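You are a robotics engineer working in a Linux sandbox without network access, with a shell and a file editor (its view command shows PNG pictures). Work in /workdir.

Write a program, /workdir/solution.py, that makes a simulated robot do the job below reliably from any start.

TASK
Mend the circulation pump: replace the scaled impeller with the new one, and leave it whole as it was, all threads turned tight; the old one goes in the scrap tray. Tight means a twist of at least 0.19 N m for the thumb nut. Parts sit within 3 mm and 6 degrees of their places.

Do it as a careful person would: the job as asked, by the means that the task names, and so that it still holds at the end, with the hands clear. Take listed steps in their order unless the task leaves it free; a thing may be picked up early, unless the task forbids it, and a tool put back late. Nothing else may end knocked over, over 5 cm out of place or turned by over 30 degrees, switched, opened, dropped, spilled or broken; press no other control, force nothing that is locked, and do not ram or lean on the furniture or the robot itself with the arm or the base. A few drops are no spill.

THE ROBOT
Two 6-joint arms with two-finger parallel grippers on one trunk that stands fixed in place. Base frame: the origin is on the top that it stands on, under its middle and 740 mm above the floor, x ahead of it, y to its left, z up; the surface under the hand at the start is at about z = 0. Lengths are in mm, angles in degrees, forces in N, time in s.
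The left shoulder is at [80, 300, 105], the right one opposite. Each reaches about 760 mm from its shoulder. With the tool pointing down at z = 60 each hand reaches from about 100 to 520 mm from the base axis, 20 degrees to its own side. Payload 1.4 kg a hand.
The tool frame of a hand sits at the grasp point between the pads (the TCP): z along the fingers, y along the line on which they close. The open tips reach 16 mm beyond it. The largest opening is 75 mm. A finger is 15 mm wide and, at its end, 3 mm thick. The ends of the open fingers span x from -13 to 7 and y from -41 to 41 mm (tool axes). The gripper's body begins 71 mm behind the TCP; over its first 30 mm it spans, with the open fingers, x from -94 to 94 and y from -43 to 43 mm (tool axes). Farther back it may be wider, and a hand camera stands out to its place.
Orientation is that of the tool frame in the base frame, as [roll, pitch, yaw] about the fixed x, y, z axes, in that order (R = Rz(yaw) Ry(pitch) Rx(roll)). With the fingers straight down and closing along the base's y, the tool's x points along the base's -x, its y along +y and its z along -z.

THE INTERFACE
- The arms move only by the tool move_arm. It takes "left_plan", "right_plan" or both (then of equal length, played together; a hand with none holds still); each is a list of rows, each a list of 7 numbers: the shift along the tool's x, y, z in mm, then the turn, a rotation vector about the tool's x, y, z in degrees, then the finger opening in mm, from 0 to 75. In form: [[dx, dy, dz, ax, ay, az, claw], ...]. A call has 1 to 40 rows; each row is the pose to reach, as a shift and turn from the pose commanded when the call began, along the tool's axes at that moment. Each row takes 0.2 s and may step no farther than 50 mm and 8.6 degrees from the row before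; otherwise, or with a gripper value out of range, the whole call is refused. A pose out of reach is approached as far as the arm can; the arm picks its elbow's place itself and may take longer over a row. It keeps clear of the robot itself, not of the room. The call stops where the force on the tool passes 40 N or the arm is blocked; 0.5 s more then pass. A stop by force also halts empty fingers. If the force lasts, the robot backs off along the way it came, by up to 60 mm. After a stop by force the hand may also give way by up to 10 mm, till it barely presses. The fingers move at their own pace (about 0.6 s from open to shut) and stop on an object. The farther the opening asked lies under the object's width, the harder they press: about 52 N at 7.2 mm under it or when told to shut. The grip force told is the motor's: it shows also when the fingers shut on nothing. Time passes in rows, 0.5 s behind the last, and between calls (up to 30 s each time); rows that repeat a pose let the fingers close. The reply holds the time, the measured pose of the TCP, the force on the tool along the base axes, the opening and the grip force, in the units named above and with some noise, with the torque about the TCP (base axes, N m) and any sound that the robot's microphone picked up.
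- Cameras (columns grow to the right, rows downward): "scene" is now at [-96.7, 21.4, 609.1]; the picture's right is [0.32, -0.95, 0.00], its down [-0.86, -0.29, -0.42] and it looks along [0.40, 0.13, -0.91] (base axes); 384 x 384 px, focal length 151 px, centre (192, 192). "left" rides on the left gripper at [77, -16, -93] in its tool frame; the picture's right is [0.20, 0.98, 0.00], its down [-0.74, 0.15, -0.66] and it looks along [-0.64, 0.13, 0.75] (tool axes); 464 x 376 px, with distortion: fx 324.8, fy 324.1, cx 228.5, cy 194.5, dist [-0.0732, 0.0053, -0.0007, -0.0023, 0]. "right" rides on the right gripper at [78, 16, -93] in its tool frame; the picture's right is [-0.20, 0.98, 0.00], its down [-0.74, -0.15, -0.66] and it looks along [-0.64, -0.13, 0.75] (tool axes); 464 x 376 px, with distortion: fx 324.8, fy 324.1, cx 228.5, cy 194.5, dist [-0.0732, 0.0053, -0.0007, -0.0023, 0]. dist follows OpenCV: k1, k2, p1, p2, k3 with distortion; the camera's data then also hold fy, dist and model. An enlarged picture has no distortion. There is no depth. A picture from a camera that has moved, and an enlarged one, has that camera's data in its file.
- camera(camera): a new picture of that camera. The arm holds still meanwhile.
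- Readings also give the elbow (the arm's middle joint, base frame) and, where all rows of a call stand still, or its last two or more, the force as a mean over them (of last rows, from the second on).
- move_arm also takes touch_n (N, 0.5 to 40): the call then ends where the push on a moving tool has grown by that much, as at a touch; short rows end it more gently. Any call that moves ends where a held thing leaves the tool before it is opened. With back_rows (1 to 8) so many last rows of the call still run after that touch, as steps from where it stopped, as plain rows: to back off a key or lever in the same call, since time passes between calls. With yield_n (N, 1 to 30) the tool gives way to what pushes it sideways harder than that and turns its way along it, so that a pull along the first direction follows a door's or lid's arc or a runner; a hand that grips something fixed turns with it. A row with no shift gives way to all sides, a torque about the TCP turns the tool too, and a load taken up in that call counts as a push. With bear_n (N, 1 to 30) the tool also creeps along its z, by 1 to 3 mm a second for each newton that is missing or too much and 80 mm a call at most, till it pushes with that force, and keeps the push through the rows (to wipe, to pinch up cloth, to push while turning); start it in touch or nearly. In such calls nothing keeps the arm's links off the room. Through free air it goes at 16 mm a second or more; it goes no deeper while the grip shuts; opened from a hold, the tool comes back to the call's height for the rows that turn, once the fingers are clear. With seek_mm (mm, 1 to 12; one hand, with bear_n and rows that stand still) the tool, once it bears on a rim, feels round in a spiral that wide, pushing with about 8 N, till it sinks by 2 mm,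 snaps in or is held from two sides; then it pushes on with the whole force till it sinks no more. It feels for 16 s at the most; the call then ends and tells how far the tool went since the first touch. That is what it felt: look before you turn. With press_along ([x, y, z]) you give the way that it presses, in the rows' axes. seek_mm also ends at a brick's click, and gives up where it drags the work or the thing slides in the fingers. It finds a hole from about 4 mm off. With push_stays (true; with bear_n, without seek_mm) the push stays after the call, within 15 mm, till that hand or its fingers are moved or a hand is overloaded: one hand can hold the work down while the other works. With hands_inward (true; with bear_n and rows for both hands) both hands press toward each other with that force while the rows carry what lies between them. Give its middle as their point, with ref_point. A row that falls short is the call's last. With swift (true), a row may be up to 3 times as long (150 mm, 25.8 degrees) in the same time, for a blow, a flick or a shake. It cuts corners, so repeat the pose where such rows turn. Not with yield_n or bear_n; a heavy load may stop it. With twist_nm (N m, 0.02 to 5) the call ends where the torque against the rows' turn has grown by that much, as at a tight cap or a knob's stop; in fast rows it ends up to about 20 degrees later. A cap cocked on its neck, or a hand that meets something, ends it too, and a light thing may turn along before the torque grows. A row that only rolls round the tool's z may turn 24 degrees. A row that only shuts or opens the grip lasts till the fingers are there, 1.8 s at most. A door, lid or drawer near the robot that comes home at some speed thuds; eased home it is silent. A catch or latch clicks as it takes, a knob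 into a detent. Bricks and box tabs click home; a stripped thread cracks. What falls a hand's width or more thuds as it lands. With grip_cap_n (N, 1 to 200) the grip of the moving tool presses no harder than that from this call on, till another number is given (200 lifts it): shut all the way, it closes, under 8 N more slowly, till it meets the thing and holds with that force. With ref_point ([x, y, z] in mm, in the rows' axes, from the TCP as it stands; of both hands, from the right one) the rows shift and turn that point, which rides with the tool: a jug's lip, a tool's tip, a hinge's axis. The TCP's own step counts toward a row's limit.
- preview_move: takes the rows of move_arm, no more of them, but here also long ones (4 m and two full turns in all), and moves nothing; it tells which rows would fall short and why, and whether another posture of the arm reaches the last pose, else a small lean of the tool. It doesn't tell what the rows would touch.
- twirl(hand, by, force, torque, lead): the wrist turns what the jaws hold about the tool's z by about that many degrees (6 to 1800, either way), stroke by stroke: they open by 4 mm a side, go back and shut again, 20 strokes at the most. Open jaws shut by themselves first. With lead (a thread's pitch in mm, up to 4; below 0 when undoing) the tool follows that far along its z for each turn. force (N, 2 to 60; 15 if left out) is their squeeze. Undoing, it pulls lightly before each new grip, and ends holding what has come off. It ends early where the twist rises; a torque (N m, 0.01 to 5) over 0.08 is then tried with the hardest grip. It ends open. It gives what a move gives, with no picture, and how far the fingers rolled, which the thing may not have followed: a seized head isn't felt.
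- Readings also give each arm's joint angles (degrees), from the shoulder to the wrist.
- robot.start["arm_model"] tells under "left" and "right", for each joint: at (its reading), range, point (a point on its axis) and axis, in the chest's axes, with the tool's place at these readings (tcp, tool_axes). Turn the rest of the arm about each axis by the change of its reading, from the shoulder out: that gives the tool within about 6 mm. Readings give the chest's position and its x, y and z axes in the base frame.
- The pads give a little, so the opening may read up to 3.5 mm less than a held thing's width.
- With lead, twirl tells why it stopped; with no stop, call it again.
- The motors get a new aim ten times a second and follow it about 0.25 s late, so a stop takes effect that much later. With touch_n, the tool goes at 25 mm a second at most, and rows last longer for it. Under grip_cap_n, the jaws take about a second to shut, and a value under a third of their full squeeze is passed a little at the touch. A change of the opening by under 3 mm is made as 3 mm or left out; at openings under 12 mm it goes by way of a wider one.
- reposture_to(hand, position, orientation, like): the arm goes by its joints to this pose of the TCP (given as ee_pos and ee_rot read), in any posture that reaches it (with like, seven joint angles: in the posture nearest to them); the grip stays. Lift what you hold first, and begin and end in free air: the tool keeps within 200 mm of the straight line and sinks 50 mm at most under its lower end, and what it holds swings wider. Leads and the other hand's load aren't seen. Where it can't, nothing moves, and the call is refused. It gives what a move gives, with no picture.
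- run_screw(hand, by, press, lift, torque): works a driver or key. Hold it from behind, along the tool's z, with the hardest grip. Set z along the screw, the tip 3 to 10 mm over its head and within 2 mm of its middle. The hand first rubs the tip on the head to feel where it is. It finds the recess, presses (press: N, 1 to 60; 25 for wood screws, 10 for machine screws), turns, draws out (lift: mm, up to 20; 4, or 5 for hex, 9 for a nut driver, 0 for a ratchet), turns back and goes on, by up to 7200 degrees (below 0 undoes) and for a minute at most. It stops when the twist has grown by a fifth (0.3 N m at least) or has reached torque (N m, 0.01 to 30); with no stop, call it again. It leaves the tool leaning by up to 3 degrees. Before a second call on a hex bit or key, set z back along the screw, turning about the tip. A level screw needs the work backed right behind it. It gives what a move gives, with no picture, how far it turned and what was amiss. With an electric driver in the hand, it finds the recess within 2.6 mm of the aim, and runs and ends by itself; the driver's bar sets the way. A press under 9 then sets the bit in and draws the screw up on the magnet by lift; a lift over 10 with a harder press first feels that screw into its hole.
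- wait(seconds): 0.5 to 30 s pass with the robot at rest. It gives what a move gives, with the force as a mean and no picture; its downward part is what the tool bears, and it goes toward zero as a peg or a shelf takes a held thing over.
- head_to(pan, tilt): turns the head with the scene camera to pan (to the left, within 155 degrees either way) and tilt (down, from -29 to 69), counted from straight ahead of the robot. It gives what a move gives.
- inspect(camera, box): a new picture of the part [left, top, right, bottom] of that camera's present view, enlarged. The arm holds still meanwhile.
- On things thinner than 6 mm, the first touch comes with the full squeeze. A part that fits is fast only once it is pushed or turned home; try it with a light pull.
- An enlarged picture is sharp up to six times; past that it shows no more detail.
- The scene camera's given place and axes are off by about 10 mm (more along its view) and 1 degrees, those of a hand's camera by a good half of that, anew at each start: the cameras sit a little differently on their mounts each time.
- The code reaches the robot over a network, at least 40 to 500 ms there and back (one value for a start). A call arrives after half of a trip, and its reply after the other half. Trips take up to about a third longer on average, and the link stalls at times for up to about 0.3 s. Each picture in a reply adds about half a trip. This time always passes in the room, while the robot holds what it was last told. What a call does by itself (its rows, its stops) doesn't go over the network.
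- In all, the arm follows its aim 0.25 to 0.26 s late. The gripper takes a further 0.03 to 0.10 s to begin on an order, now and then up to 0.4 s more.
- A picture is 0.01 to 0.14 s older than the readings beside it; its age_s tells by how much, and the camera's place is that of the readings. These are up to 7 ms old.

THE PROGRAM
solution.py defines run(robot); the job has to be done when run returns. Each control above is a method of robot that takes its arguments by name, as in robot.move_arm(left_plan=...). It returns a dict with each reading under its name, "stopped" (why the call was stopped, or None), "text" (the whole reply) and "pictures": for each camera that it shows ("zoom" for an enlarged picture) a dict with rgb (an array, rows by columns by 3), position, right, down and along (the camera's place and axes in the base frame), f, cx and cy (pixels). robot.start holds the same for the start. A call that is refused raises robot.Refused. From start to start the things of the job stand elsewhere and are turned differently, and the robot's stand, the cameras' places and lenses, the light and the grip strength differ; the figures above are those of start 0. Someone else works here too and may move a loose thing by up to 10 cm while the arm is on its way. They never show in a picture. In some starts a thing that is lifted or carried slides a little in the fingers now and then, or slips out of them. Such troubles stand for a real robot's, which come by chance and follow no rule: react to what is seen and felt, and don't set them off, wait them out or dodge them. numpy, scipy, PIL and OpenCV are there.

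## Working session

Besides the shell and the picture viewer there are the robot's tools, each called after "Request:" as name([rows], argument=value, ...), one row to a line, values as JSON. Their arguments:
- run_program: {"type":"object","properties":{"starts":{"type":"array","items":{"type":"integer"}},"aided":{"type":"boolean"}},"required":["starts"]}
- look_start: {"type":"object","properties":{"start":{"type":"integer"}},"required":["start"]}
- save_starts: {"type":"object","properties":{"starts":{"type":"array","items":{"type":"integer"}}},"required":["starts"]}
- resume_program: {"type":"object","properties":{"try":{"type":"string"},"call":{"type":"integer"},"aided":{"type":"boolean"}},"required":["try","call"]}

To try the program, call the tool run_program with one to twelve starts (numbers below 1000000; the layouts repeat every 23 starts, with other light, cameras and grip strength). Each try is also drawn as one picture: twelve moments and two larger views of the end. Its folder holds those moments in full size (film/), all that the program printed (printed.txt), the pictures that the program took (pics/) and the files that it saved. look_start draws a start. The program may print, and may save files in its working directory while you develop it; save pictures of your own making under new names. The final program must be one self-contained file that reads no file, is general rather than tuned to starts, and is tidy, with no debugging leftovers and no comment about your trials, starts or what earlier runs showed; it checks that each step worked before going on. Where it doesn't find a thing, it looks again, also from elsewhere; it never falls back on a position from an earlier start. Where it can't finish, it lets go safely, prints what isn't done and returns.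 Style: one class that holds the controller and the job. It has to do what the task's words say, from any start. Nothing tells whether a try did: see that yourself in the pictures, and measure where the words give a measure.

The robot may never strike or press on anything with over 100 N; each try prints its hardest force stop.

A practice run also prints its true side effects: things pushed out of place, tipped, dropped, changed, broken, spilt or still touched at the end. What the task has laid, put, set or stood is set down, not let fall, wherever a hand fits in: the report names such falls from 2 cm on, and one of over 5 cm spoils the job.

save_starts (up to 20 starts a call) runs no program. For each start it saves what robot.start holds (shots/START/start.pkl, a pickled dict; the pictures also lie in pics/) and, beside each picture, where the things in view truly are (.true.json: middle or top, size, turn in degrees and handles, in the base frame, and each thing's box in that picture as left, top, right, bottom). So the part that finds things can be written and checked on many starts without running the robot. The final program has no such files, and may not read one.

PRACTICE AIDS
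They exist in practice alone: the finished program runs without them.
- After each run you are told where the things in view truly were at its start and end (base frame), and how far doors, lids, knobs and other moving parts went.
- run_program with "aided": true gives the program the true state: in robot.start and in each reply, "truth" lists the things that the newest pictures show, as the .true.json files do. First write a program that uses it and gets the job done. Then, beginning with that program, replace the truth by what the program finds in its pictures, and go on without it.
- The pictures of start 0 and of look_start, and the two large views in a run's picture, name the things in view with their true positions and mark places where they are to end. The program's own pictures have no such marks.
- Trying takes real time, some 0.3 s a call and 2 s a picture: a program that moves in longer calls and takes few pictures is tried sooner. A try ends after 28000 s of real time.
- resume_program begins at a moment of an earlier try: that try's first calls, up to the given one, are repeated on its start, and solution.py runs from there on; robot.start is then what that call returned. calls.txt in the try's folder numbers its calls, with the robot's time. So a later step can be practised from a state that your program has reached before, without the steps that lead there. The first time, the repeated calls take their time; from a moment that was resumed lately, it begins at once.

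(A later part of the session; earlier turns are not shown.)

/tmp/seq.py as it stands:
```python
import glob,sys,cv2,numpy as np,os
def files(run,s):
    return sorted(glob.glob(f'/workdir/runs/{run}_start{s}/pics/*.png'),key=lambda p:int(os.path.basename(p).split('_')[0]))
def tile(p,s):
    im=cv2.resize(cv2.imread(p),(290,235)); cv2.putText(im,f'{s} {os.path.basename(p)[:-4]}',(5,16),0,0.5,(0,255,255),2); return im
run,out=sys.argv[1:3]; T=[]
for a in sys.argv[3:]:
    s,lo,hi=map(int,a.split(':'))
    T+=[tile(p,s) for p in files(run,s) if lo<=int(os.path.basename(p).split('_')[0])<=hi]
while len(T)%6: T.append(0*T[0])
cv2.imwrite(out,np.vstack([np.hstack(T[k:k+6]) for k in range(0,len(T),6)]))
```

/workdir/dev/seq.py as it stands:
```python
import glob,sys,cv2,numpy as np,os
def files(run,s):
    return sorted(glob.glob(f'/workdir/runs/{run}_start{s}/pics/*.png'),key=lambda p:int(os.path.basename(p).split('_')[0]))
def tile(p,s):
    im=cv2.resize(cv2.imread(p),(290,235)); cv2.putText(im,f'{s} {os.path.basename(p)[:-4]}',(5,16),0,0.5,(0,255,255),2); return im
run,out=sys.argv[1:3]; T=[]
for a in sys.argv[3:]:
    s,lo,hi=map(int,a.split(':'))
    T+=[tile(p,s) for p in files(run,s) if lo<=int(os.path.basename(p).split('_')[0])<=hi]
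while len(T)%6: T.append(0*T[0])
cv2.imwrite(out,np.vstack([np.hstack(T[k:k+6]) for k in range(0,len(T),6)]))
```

View /tmp/s.png

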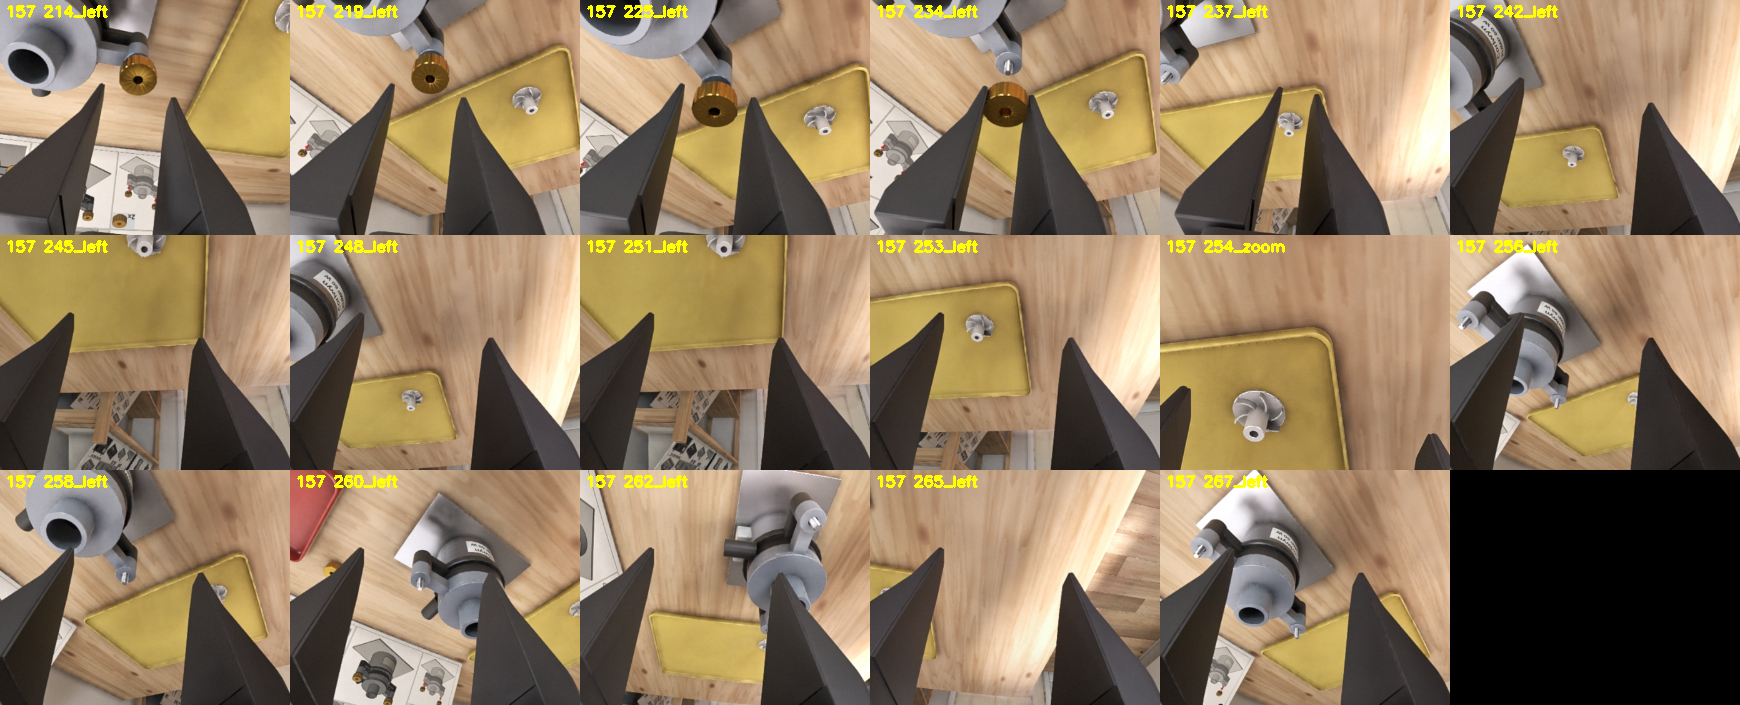

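```bash
cd /workdir; export OMP_NUM_THREADS=1; cat dev/mont2.py dev/nuts.py; python dev/mont2.py 031 147 148 149 150 151 152 153 154 155 156 158; python dev/nuts.py 031 147 148 149 150 151 152 153 154 155 156 158; wc -c runs/031_start*/printed.txt
```

```text
import glob,sys,cv2,numpy as np,os,json
run=sys.argv[1]; starts=list(map(int,sys.argv[2:]))
ring=[];nut=[]
for s in starts:
    d=f'/workdir/runs/{run}_start{s}'
    calls=[l.split() for l in open(d+'/calls.txt')]
    calls=[c for c in calls if c and c[0].isdigit()]
    ins=[(int(c[0]),float(c[1])) for c in calls if c[3]=='inspect']
    groups=[]
    for n,t in ins:
        if groups and n-groups[-1][-1][0]<=1: groups[-1].append((n,t))
        else: groups.append([(n,t)])
    print(s,'calls',len(calls),'inspects',[(g[0][0],int(g[0][1]),len(g)) for g in groups])
    f=sorted(glob.glob(d+'/pics/*_left.png'),key=lambda p:int(os.path.basename(p).split('_')[0]))
    ims=[cv2.imread(p) for p in f]
    blue=[int(((i[...,0].astype(int)>1.5*i[...,2].astype(int)+10)&(i[...,0]>1.25*i[...,1].astype(int))).sum()) for i in ims]
    k=max(k for k,b in enumerate(blue) if b>4000)
    def tile(k):
        im=cv2.resize(ims[k],(386,313)); cv2.putText(im,f'{s} {os.path.basename(f[k])}',(5,18),0,0.55,(0,255,255),2); return im
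    ring.append(tile(k))
while len(ring)%4: ring.append(0*ring[0])
cv2.imwrite('/tmp/m_ring.png',np.vstack([np.hstack(ring[k:k+4]) for k in range(0,len(ring),4)]))
# for each stud the last picture in which the hand camera is close to it and looks at it
import glob,sys,cv2,numpy as np,os,json
run=sys.argv[1]; T=[]
for s in map(int,sys.argv[2:]):
    d=f'/workdir/runs/{run}_start{s}'
    pics=sorted(glob.glob(d+'/pics/*_left.png'),key=lambda p:int(os.path.basename(p).split('_')[0]))
    def at(p):
        c=json.load(open(p[:-3]+'json')); return np.array(c['position'])+130*np.array(c['along'])
    A=np.array([at(p) for p in pics]); high=A[:,2]>85
    last=max(k for k in range(len(pics)-1) if high[k] and np.linalg.norm(A[k]-A[k-1])<45 and np.linalg.norm(A[k]-A[k-2])<45)
    first=max(k for k in range(8,last) if all(high[k-8:k+1]) and np.linalg.norm(A[k,:2]-A[last,:2])>80 and np.ptp(A[k-8:k+1,:2],axis=0).max()<30)
    for k in (first,last):
        im=cv2.resize(cv2.imread(pics[k]),(290,235)); cv2.putText(im,f'{s} {os.path.basename(pics[k])[:-4]}',(5,16),0,0.5,(0,255,255),2); T.append(im)
while len(T)%6: T.append(0*T[0])
cv2.imwrite(f'/tmp/m_nuts{run}.png',np.vstack([np.hstack(T[k:k+6]) for k in range(0,len(T),6)]))
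147 calls 725 inspects [(3, 4, 6), (28, 92, 1)]
148 calls 757 inspects [(3, 5, 6), (12, 21, 6), (36, 113, 1)]
149 calls 795 inspects [(3, 5, 8), (30, 103, 1), (423, 712, 1)]
150 calls 727 inspects [(3, 5, 6), (28, 99, 1)]
151 calls 871 inspects [(3, 5, 6), (14, 37, 6), (30, 92, 9), (46, 134, 8), (85, 305, 1)]
152 calls 743 inspects [(3, 5, 12), (34, 99, 1)]
153 calls 744 inspects [(3, 4, 6), (28, 93, 1)]
154 calls 712 inspects [(3, 3, 9), (15, 16, 9), (42, 108, 1)]
155 calls 709 inspects [(3, 4, 6), (28, 95, 1)]
156 calls 718 inspects [(3, 5, 6), (28, 97, 1)]
158 calls 815 inspects [(3, 5, 6), (12, 19, 6), (36, 109, 1)]
  0 runs/031_start147/printed.txt
  0 runs/031_start148/printed.txt
  0 runs/031_start149/printed.txt
  0 runs/031_start150/printed.txt
  0 runs/031_start151/printed.txt
  0 runs/031_start152/printed.txt
  0 runs/031_start153/printed.txt
  0 runs/031_start154/printed.txt
  0 runs/031_start155/printed.txt
  0 runs/031_start156/printed.txt
325 runs/031_start157/printed.txt
  0 runs/031_start158/printed.txt
325 total
```

View /tmp/m_ring.png

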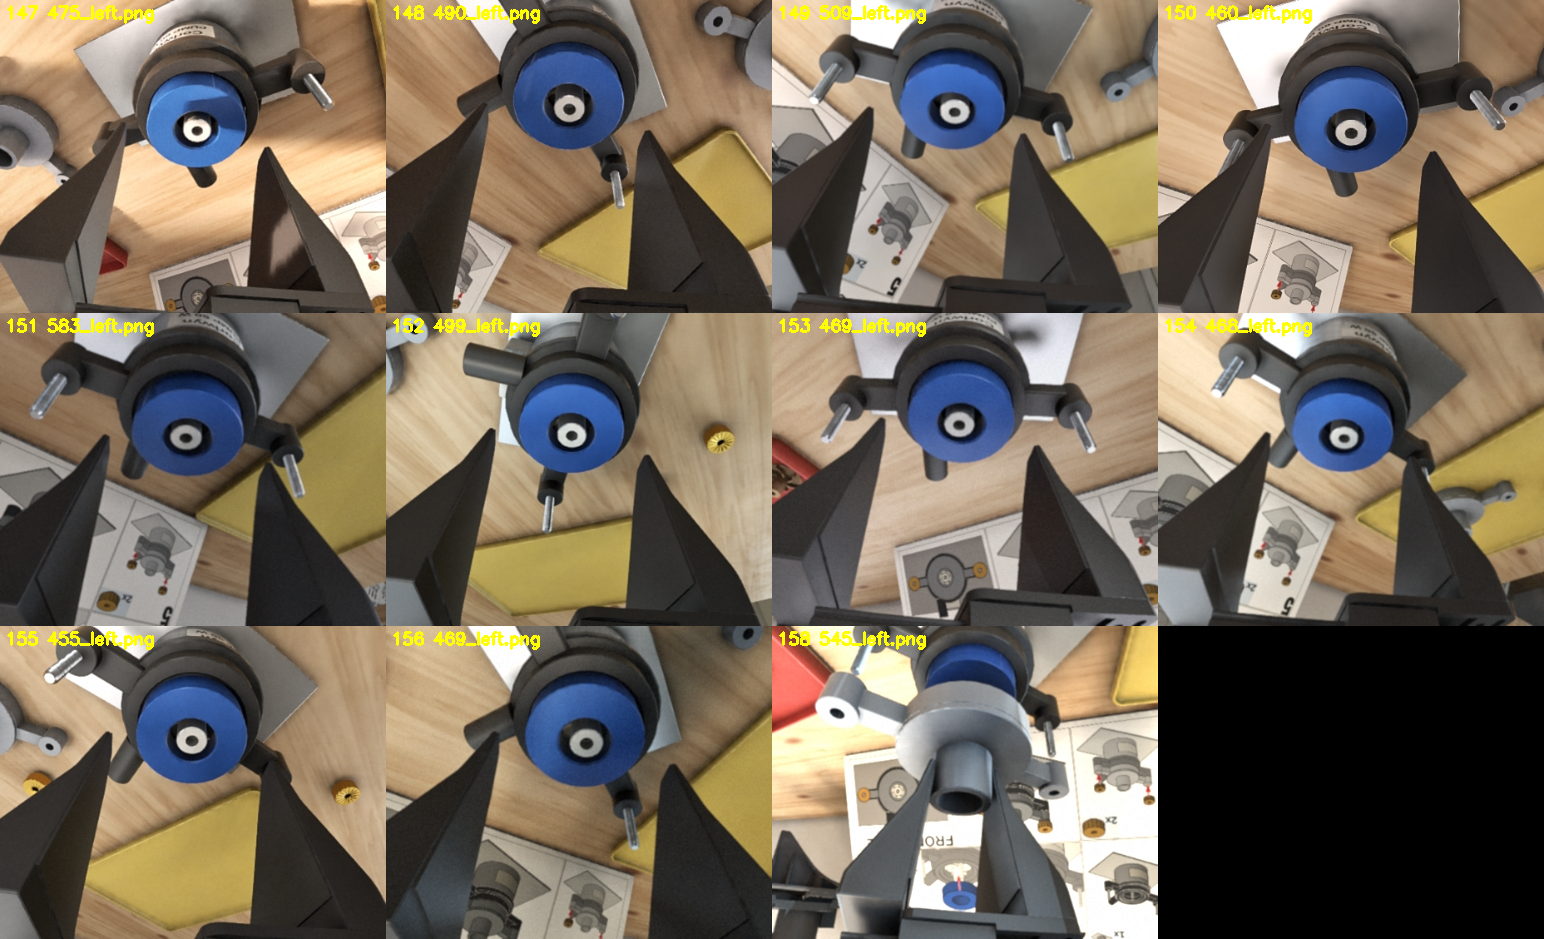

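View /tmp/m_nuts031.png

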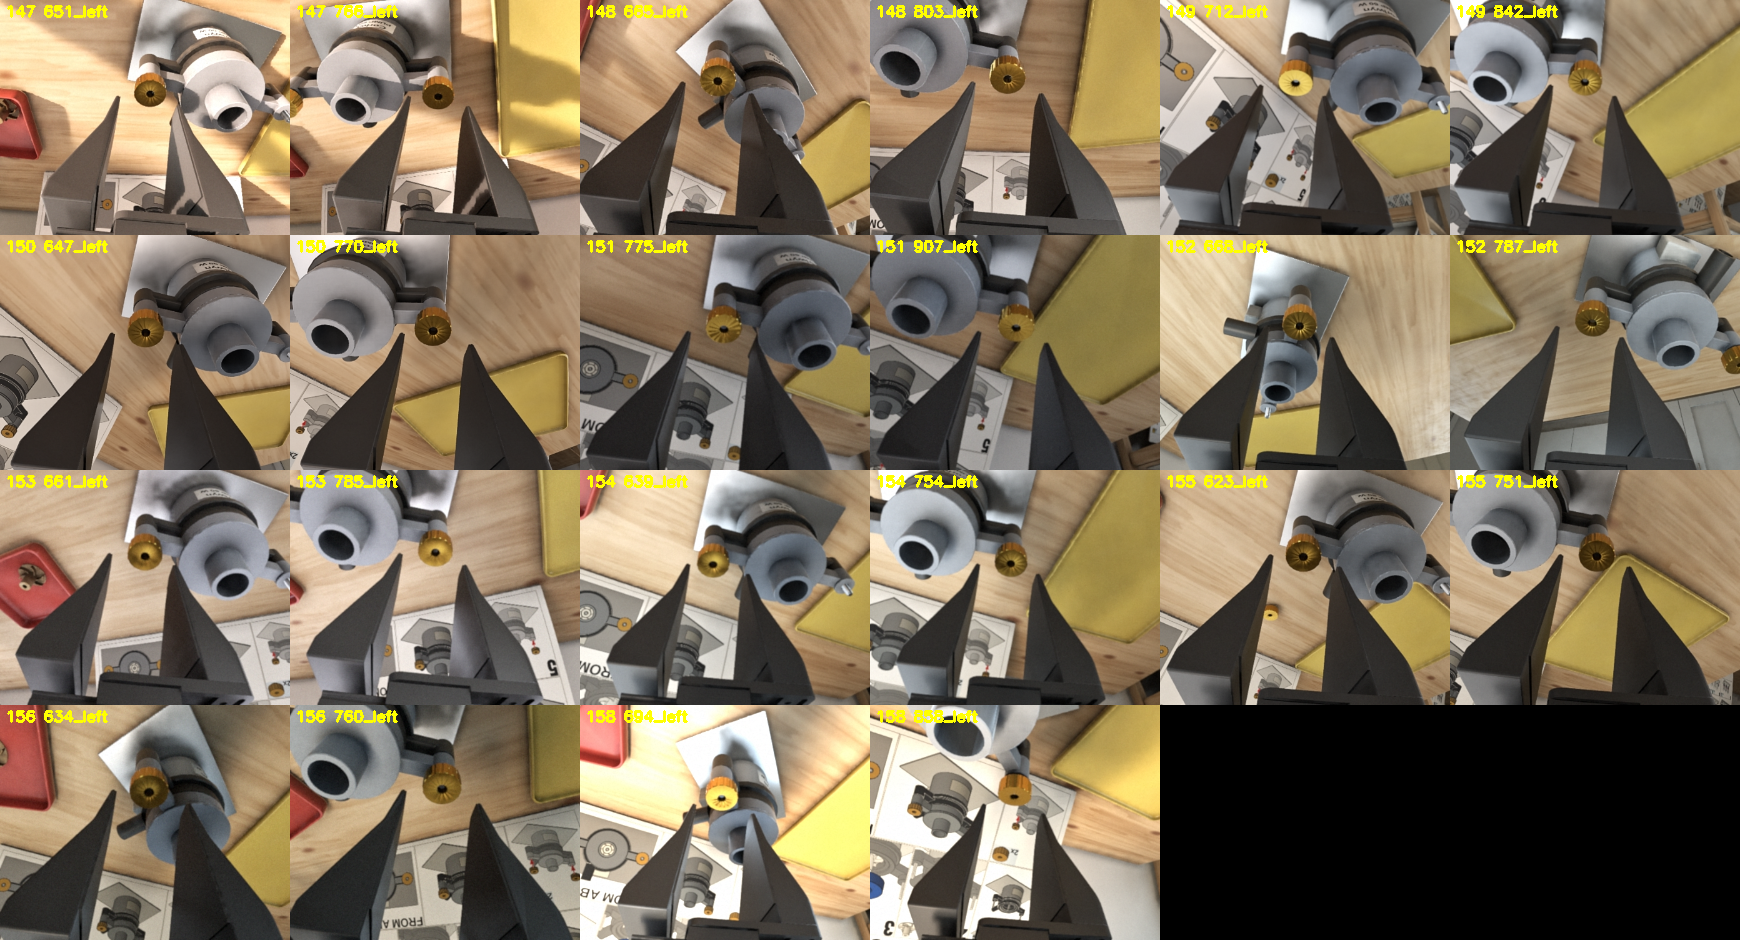

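```bash
cd /workdir; python dev/seq.py 031 /tmp/s.png 149:395:475 151:0:0; ls runs/031_start151/pics | grep png | sed -n '30,75p' | tr '\n' ' '; python dev/seq.py 031 /tmp/s2.png 151:60:125; sed -n '40,90p' runs/031_start151/calls.txt | tr '\n' ';'
```

```text
042_zoom.png 043_zoom.png 047_left.png 052_scene.png 053_zoom.png 054_zoom.png 055_zoom.png 056_zoom.png 057_zoom.png 058_zoom.png 059_zoom.png 060_zoom.png 064_left.png 067_left.png 071_left.png 075_left.png 078_left.png 081_left.png 083_left.png 085_left.png 088_left.png 091_left.png 093_left.png 095_left.png 099_left.png 100_zoom.png 105_left.png 111_left.png 117_left.png 121_left.png 126_left.png 130_left.png 135_left.png 139_left.png 143_left.png 148_left.png 152_left.png 157_left.png 161_left.png 163_left.png 166_left.png 171_left.png 178_left.png 182_left.png 196_left.png 201_left.png 40 108.7 s move_arm;41 108.8 s camera;42 131.2 s move_arm;43 132.3 s move_arm;44 134.2 s head_to;45 134.4 s camera;46 134.7 s inspect;47 134.9 s inspect;48 135.2 s inspect;49 135.4 s inspect;50 135.7 s inspect;51 136.0 s inspect;52 136.2 s inspect;53 136.5 s inspect;54 147.1 s move_arm;55 148.2 s move_arm;56 148.4 s camera;57 165.8 s move_arm;58 166.0 s camera;59 182.6 s move_arm;60 183.8 s move_arm;61 183.9 s camera;62 201.2 s move_arm;63 202.2 s move_arm;64 202.4 s camera;65 234.0 s move_arm;66 234.2 s camera;67 250.3 s move_arm;68 250.5 s camera;69 254.0 s move_arm;70 254.2 s camera;71 257.5 s move_arm;72 257.8 s camera;73 261.8 s move_arm;74 262.8 s move_arm;75 263.0 s camera;76 267.7 s move_arm;77 267.9 s camera;78 271.4 s move_arm;79 271.6 s camera;80 276.8 s move_arm;81 277.1 s camera;82 304.1 s move_arm;83 305.2 s move_arm;84 305.4 s camera;85 305.7 s inspect;86 308.1 s preview_move;87 308.4 s preview_move;88 311.4 s move_arm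;89 312.5 s move_arm;90 312.7 s camera;
```

View /tmp/s.png

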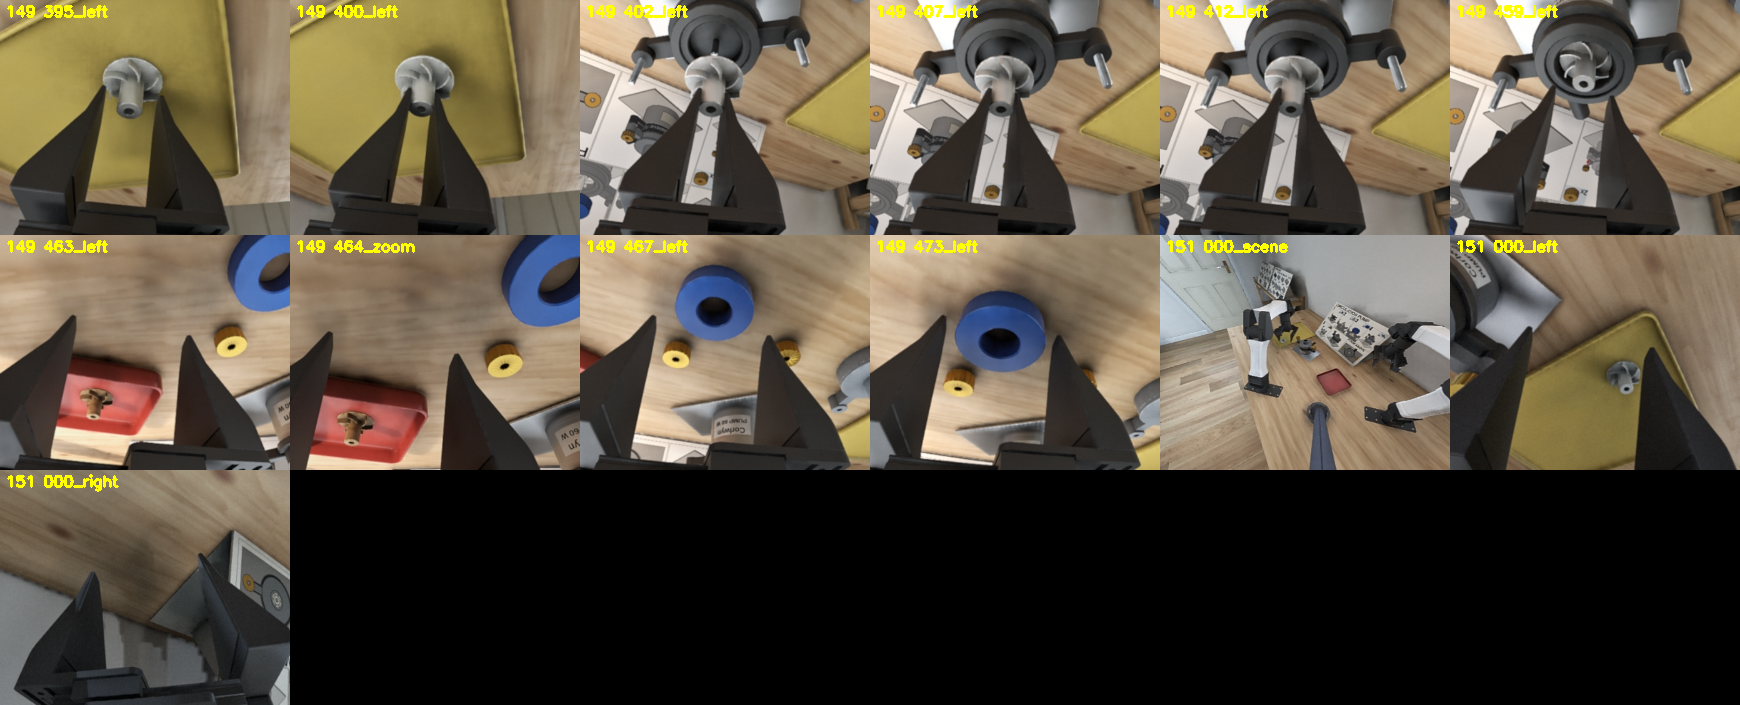

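View /tmp/s2.png

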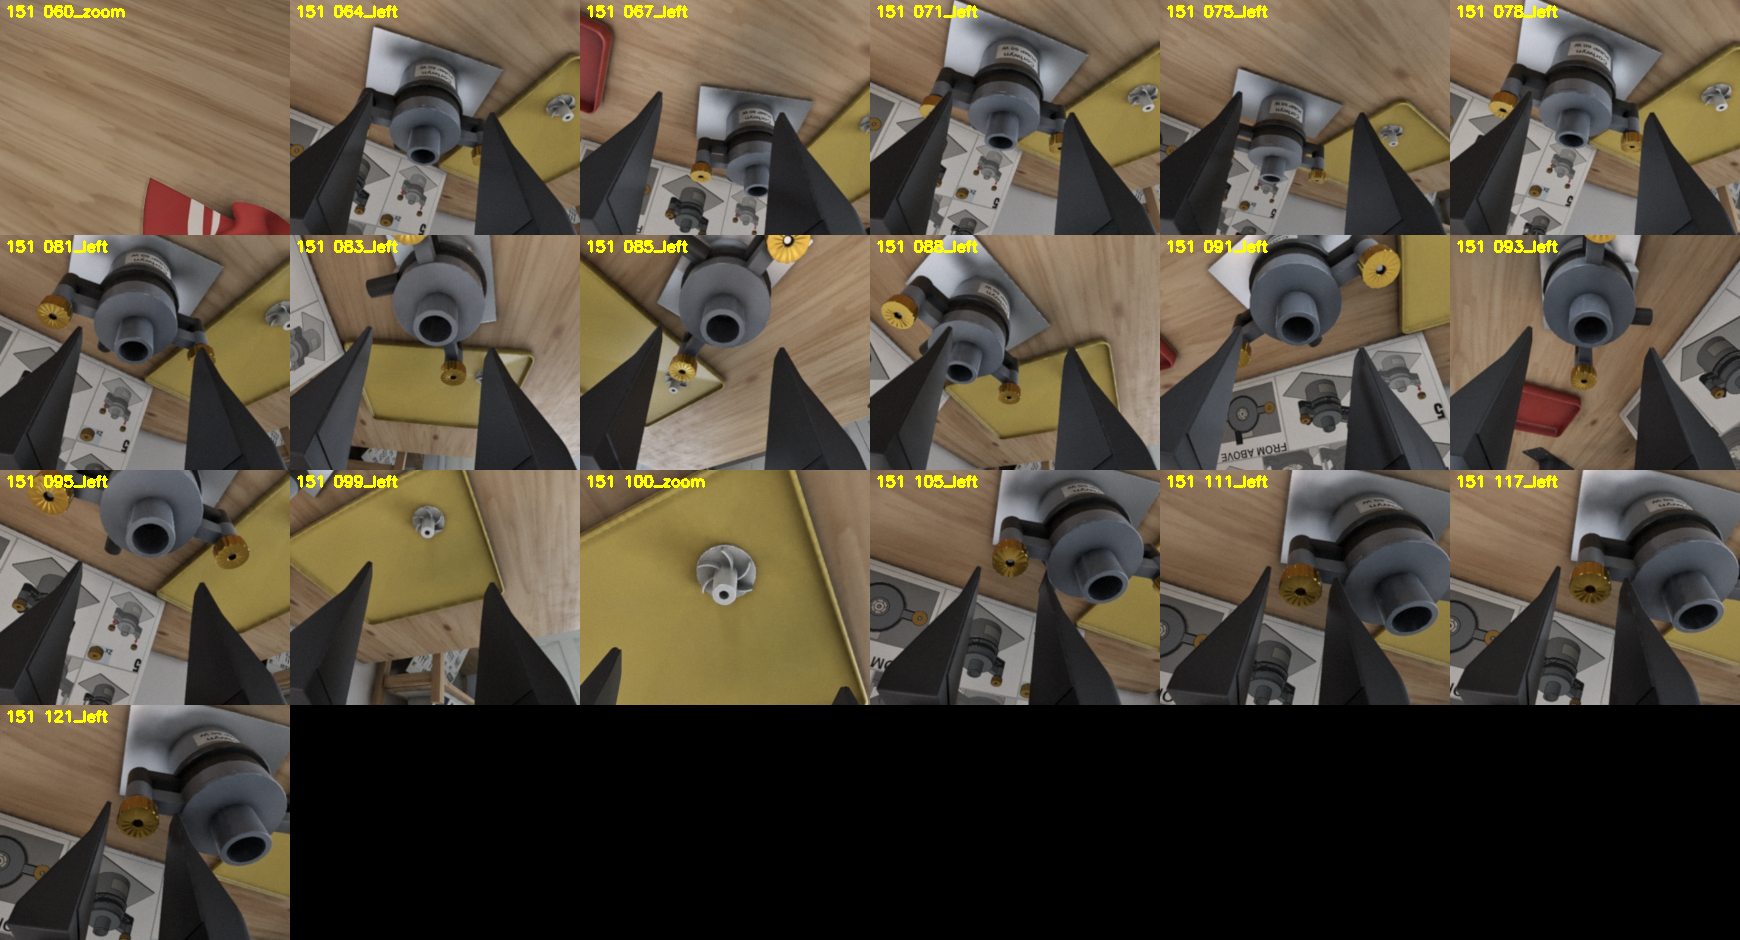

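```bash
cd /workdir; cat dev/dbg.py dev/e11.py dev/p3.py
```

```text
import pickle, base64, zlib, time
np.set_printoptions(suppress=True, precision=2, linewidth=170)
_out = open('dbg.txt', 'w', buffering=1) if __import__('os').getcwd() != '/workdir/dev' else None
def say(*a): print(*a, file=_out)
class Dbg(Job):
    def __init__(self, robot):
        self.log, self.marks, self.ncalls, self.truth, self.depth, self.fits = [], {}, 0, {}, 0, []
        self.note(robot.start, "start")
        super().__init__(robot)
    def note(self, r, tag):
        k = 0
        for t in r.get("truth", ()):
            n = t["name"]
            if n == "thumb nut": n = "nut%d" % k; k += 1
            self.truth[n] = t
        r = {k: v for k, v in r.items() if k != "text"}; r["n"] = self.ncalls
        if "pictures" in r and tag != "start": r["pictures"] = {c: dict(p, rgb=cv2.imencode(".jpg", p["rgb"], [1, 97, cv2.IMWRITE_JPEG_SAMPLING_FACTOR, cv2.IMWRITE_JPEG_SAMPLING_FACTOR_444])[1]) for c, p in r["pictures"].items()}
        self.log.append((tag, r))
    def call(self, name, **a):
        r = super().call(name, **a); self.ncalls += 1
        self.note(r, (name, {k: (v[-1] if k.endswith("plan") else v) for k, v in a.items()}))
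        odd = [k[:150] + ('' if v is True or v is None else ' ' + str(v)[:100]) for k, v in r.items() if not k.startswith(("left_", "right_", "chest", "head", "left joints", "right joints", "stopped", "stops so far")) and k not in ("t", "text", "pictures", "truth", "arm_model")]
        if name not in ('preview_move', 'camera', 'inspect') and (r.get("stopped") or odd): say("   !", self.ncalls, r.get("t"), str(r.get("stopped"))[:150], odd)
        return r
    def snap(self):
        p = super().snap()
        self.log[-1][1]["dev"] = dict(tag=self.ncalls, tool=self.tool(), mount=self.mount.copy(), pump=getattr(self, "pump", None), width=self.state["left_gripper_width"], grasp=getattr(self, "grasp", None))
        return p
    def enlarge(self, picture, p):
        z = super().enlarge(picture, p)
        self.log[-1][1]["dev"] = dict(tag=self.ncalls, tool=self.tool(), mount=self.mount.copy(), pump=self.pump, width=self.state["left_gripper_width"], pose=z["pose"], at=p)
        return z
    def identify(self, part, picture):
        self.mute = []; before = part.pose
        r = super().identify(part, picture)
        f, self.mute = self.mute, None
        self.log[-1][1]["dev"]["ident"] = dict(name=part.name, before=before, after=part.pose, ok=r, truth=self.truth.get(self.tname(part)), assembly=self.assembly(), loose=self.loose(part))
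        ag = self.ags[-len(f) * len(part.looks):]; sc = np.reshape(ag, (len(f), -1)).mean(1); self.ags = []
        sl = np.array([slope_of(T) for T, _ in f])
        say("   " * self.depth + " ident", self.ncalls, part.name, r, " ".join("%d:%.2f" % (sl[m][sc[m].argmax()], sc[m].max()) for m in (sl < 10, (sl >= 10) & (sl < 65), (sl >= 65) & (sl < 150), sl >= 150) if m.any()), "-> slope %d" % slope_of(part.pose), self.err(part))
        return r
    def agreement(self, *a):
        r = super().agreement(*a); self.ags = getattr(self, "ags", []) + [r]
        return r
    def overview(self):
        p = super().overview()
        for _, r in self.log[-16:]:
            if "zoom" in r.get("pictures", {}): r["pictures"] = {}
        self.log.append(("overview", dict(n=self.ncalls, pictures=dict(overview=dict({k: p[k] for k in ("pose", "f", "cx", "cy")}, rgb=cv2.imencode(".jpg", p["rgb"], [1, 97])[1])), truth=list(self.truth.values()))))
        return p
    def tname(self, part):
        if part.shape is NUT:
            c = [k for k in ("nut0", "nut1") if k in self.truth]
            P = self.where(part)
            return P is not None and min(c, key=lambda k: norm(np.array(self.truth[k]["centre"]) - apply(P, (0, 0, 8)))) if c else None
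        return dict(cover="pump cover").get(part.name) or {"old impeller": "scaled impeller"}.get(part.name, part.name)
    def err(self, part):
        t = self.truth.get(self.tname(part))
        if not t or self.pump is None or self.where(part) is None: return ""
        P = self.where(part)
        return "| true %s tilt %s yaw %s err %s" % (t["centre"], t["tilt"], t["yaw"], (apply(P, (0, 0, part.height / 2)) - t["centre"]).round(1)) + (" rise %.1f" % part.rise if part.place == "pump" else "")
    def pose_text(self):
        T = self.tool(); p = apply(T, PAD)
        return "r%.0f az%.0f z%.1f s%.0f t%.0f w%.1f F%s" % (self.radius(p), self.azimuth(p), p[2], wrap(yaw_of(T) - self.azimuth(p)), slope_of(T @ DOWN), self.state["left_gripper_width"], self.state["left_force"])
    def fit(self, picture, shape, pose, height, spread, others=(), **k):
        T, share = super().fit(picture, shape, pose, height, spread, others, **k)
        if getattr(self, "mute", None) is not None: self.mute.append((T, share)); return T, share
        name = {id(NUT): "nut", id(RING): "ring", id(COVER): "cover", id(IMPELLER): "imp"}.get(id(shape), "pump%d" % len(shape))
        self.fits.append((self.ncalls, shape, inv(picture["pose"]) @ T, share))
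        say("   " * self.depth + " fit", self.ncalls, name, "%.2f" % share, vec_of(inv(pose @ up(height)) @ T @ up(height)).round(1))
        return T, share
    def scan(self, *a, **k):
        f = super().scan(*a, **k)
        say("   " * self.depth + " scan", [(round(s, 2), P[:2, 3].round().tolist(), round(yaw_of(P))) for s, P in f[:4]])
        return f
    def tighten(self, *a):
        n = len(self.log); r = super().tighten(*a)
        say("   twists", [(x["left_moment"][2], x["left_gripper_force"]) for _, x in self.log[n:-1]])
        return r
    def fit_offsets(self, s):
        super().fit_offsets(s); say("   offsets", self.offsets, self.pump[:2, 3])
    def spares_body(self, T):
        r = super().spares_body(T)
        if not r: say("   body in the way", T[:3, 3])
        return r
    def steps(self):
        for k, (name, step) in enumerate(super().steps()):
            def f(k=k, step=step):
                self.stage = k; self.checkpoint("s%d" % k); step()
            if k >= getattr(self, "stage", 0): yield name, f
    def checkpoint(self, name):
        state = {k: v for k, v in self.__dict__.items() if k not in ("robot", "log", "marks", "fits")}
        state["state"] = {k: v for k, v in self.state.items() if k not in ("pictures", "arm_model")}
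        self.marks[name] = pickle.dumps(state)
        say("== checkpoint", name, self.ncalls, self.state["t"])
    @classmethod
    def resume(cls, robot, blob):
        self = cls.__new__(cls)
        self.__dict__.update(pickle.loads(zlib.decompress(base64.b64decode(blob))))
        self.robot, self.log, self.marks, self.fits, self.depth = robot, [], {}, [], 0
        for p in self.parts: p.shape = next(s for s in (NUT, RING, COVER, IMPELLER) if s[0][4] == p.shape[0][4]); p.blur = 2.0 if p.shape is RING else 3.5; p.tips = 45 if p.shape in (RING, COVER) else 180; p.steady = getattr(p, 'steady', .05); p.looks = [p.shape] + [KNURLED_NUT] * (p.shape is NUT)
        return self
    def save(self):
        pickle.dump(self.log, open("log.pkl", "wb")); pickle.dump(self.marks, open("marks.pkl", "wb")); pickle.dump(self.fits, open("fits.pkl", "wb"))
def _trace(name):
    inner = getattr(Dbg, name)
    def f(self, *a, **k):
        part = next((x for x in a if isinstance(x, SimpleNamespace)), self.held)
        args = " ".join(x.name + "/" + x.place if isinstance(x, SimpleNamespace) else str(x) for x in a if isinstance(x, (SimpleNamespace, str, int, float)))
        if name not in BRIEF: say("   " * self.depth + ">", name, args, "call", self.ncalls, "t", self.state["t"])
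        self.depth += 1
        try: r = inner(self, *a, **k)
        finally: self.depth -= 1
        say("   " * self.depth + "<", name, args if name in BRIEF else "", r if isinstance(r, (bool, np.bool_, str, tuple)) else "%.2f" % r if isinstance(r, float) else "", self.pose_text(), self.err(part) if part else "")
        return r
    setattr(Dbg, name, f)
BRIEF = "slide_to watch sight gauge see_scrap_tray stroke let_go glance plan_strokes".split()
for _n in BRIEF + "find_pump calibrate survey search take lose set_down feel_guide insert unscrew screw tighten straddle gather".split():
    if hasattr(Job, _n): _trace(_n)
def run(robot):
    j=Dbg.resume(robot,BLOB) if BLOB else Dbg(robot)
    try: j.work()
    except Exception:
        import traceback; say(traceback.format_exc()); print('CRASH',traceback.format_exc()[-300:])
    finally: j.save()
    # ---- searching

    def top_view(self, picture, grid, z):
        """Edge slants and colours of a picture, laid onto a grid of places at height z."""
        X = apply(inv(picture["pose"]), np.dstack([grid, np.full(grid.shape[:2], z)]))
        uv = self.project(picture, X).astype(np.float32)
        unseen = cv2.remap(picture["hidden"].astype(np.uint8), uv, None, cv2.INTER_NEAREST, borderValue=1) > 0
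        unseen |= norm(X[..., :2], axis=2) > 1.6 * X[..., 2]
        blur = 0.4 * CELL * picture["f"] / np.median(X[~unseen, 2]) if not unseen.all() else 1
        image = cv2.remap(cv2.GaussianBlur(picture["image"], (0, 0), blur), uv, None, cv2.INTER_LINEAR,
                          borderMode=cv2.BORDER_REPLICATE)
        return self.slant(image, unseen, 0.6), np.where(unseen[..., None], 9, self.chroma(image))

    @staticmethod
    def chroma(image):
        return 2 * np.log(image[..., ::2] / image[..., 1:2])

    @staticmethod
    def likeness(chroma, colour):
        return np.exp(-0.5 * (((chroma - colour[:2]) / colour[2:]) ** 2).sum(-1))

    def scan(self, picture, shape, colour, z, centre, reach, yaws=(0,), count=4):
        """The upright poses at height z, within reach of a centre, that suit edges and colour best."""
        P, tangents = self.outline(shape, np.array([1.0, 0, 1e3]), 5.0 if len(yaws) > 1 else 2.5)
        level = np.abs(tangents[:, 2]) < 0.5
        P, tangents = P[level], tangents[level]
        rim, half = int(norm(P[:, :2], axis=1).max() / CELL) + 2, int(reach / CELL)
        steps, size = CELL * np.arange(-half - rim, half + rim + 1), 2 * half + 1
        grid = np.dstack(np.meshgrid(steps + centre[0], steps + centre[1]))
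        views = {}
        for height in np.unique(P[:, 2].round(1)):
            slant, chroma = self.top_view(picture, grid, z + height)
            views[height] = slant, self.likeness(chroma, colour).astype(np.float32)
        scores = []
        for yaw in yaws:
            edges, tint = np.zeros((2, size, size), np.float32)
            for (x, y, height), (tx, ty, _) in zip(apply(turn(z=yaw), P), apply(turn(z=yaw), tangents)):
                slant, likeness = views[height.round(1)]
                u, v = round(x / CELL) + rim, round(y / CELL) + rim
                edges += slant[0, v:v + size, u:u + size] * float(ty * ty - tx * tx)
                edges -= slant[1, v:v + size, u:u + size] * float(2 * tx * ty)
                u, v = round(0.8 * x / CELL) + rim, round(0.8 * y / CELL) + rim
                tint += likeness[v:v + size, u:u + size]
            scores.append((edges / len(P) + 0.1) * np.sqrt(tint / len(P)))
        best, which = np.max(scores, 0), np.argmax(scores, 0)
        found = []
        for _ in range(count):
            v, u = np.unravel_index(best.argmax(), best.shape)
            found.append((float(best[v, u]), frame((*grid[v + rim, u + rim], z)) @ turn(z=yaws[which[v, u]])))
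            cv2.circle(best, (int(u), int(v)), max(4, rim // 2), -1.0, -1)
        return found
```

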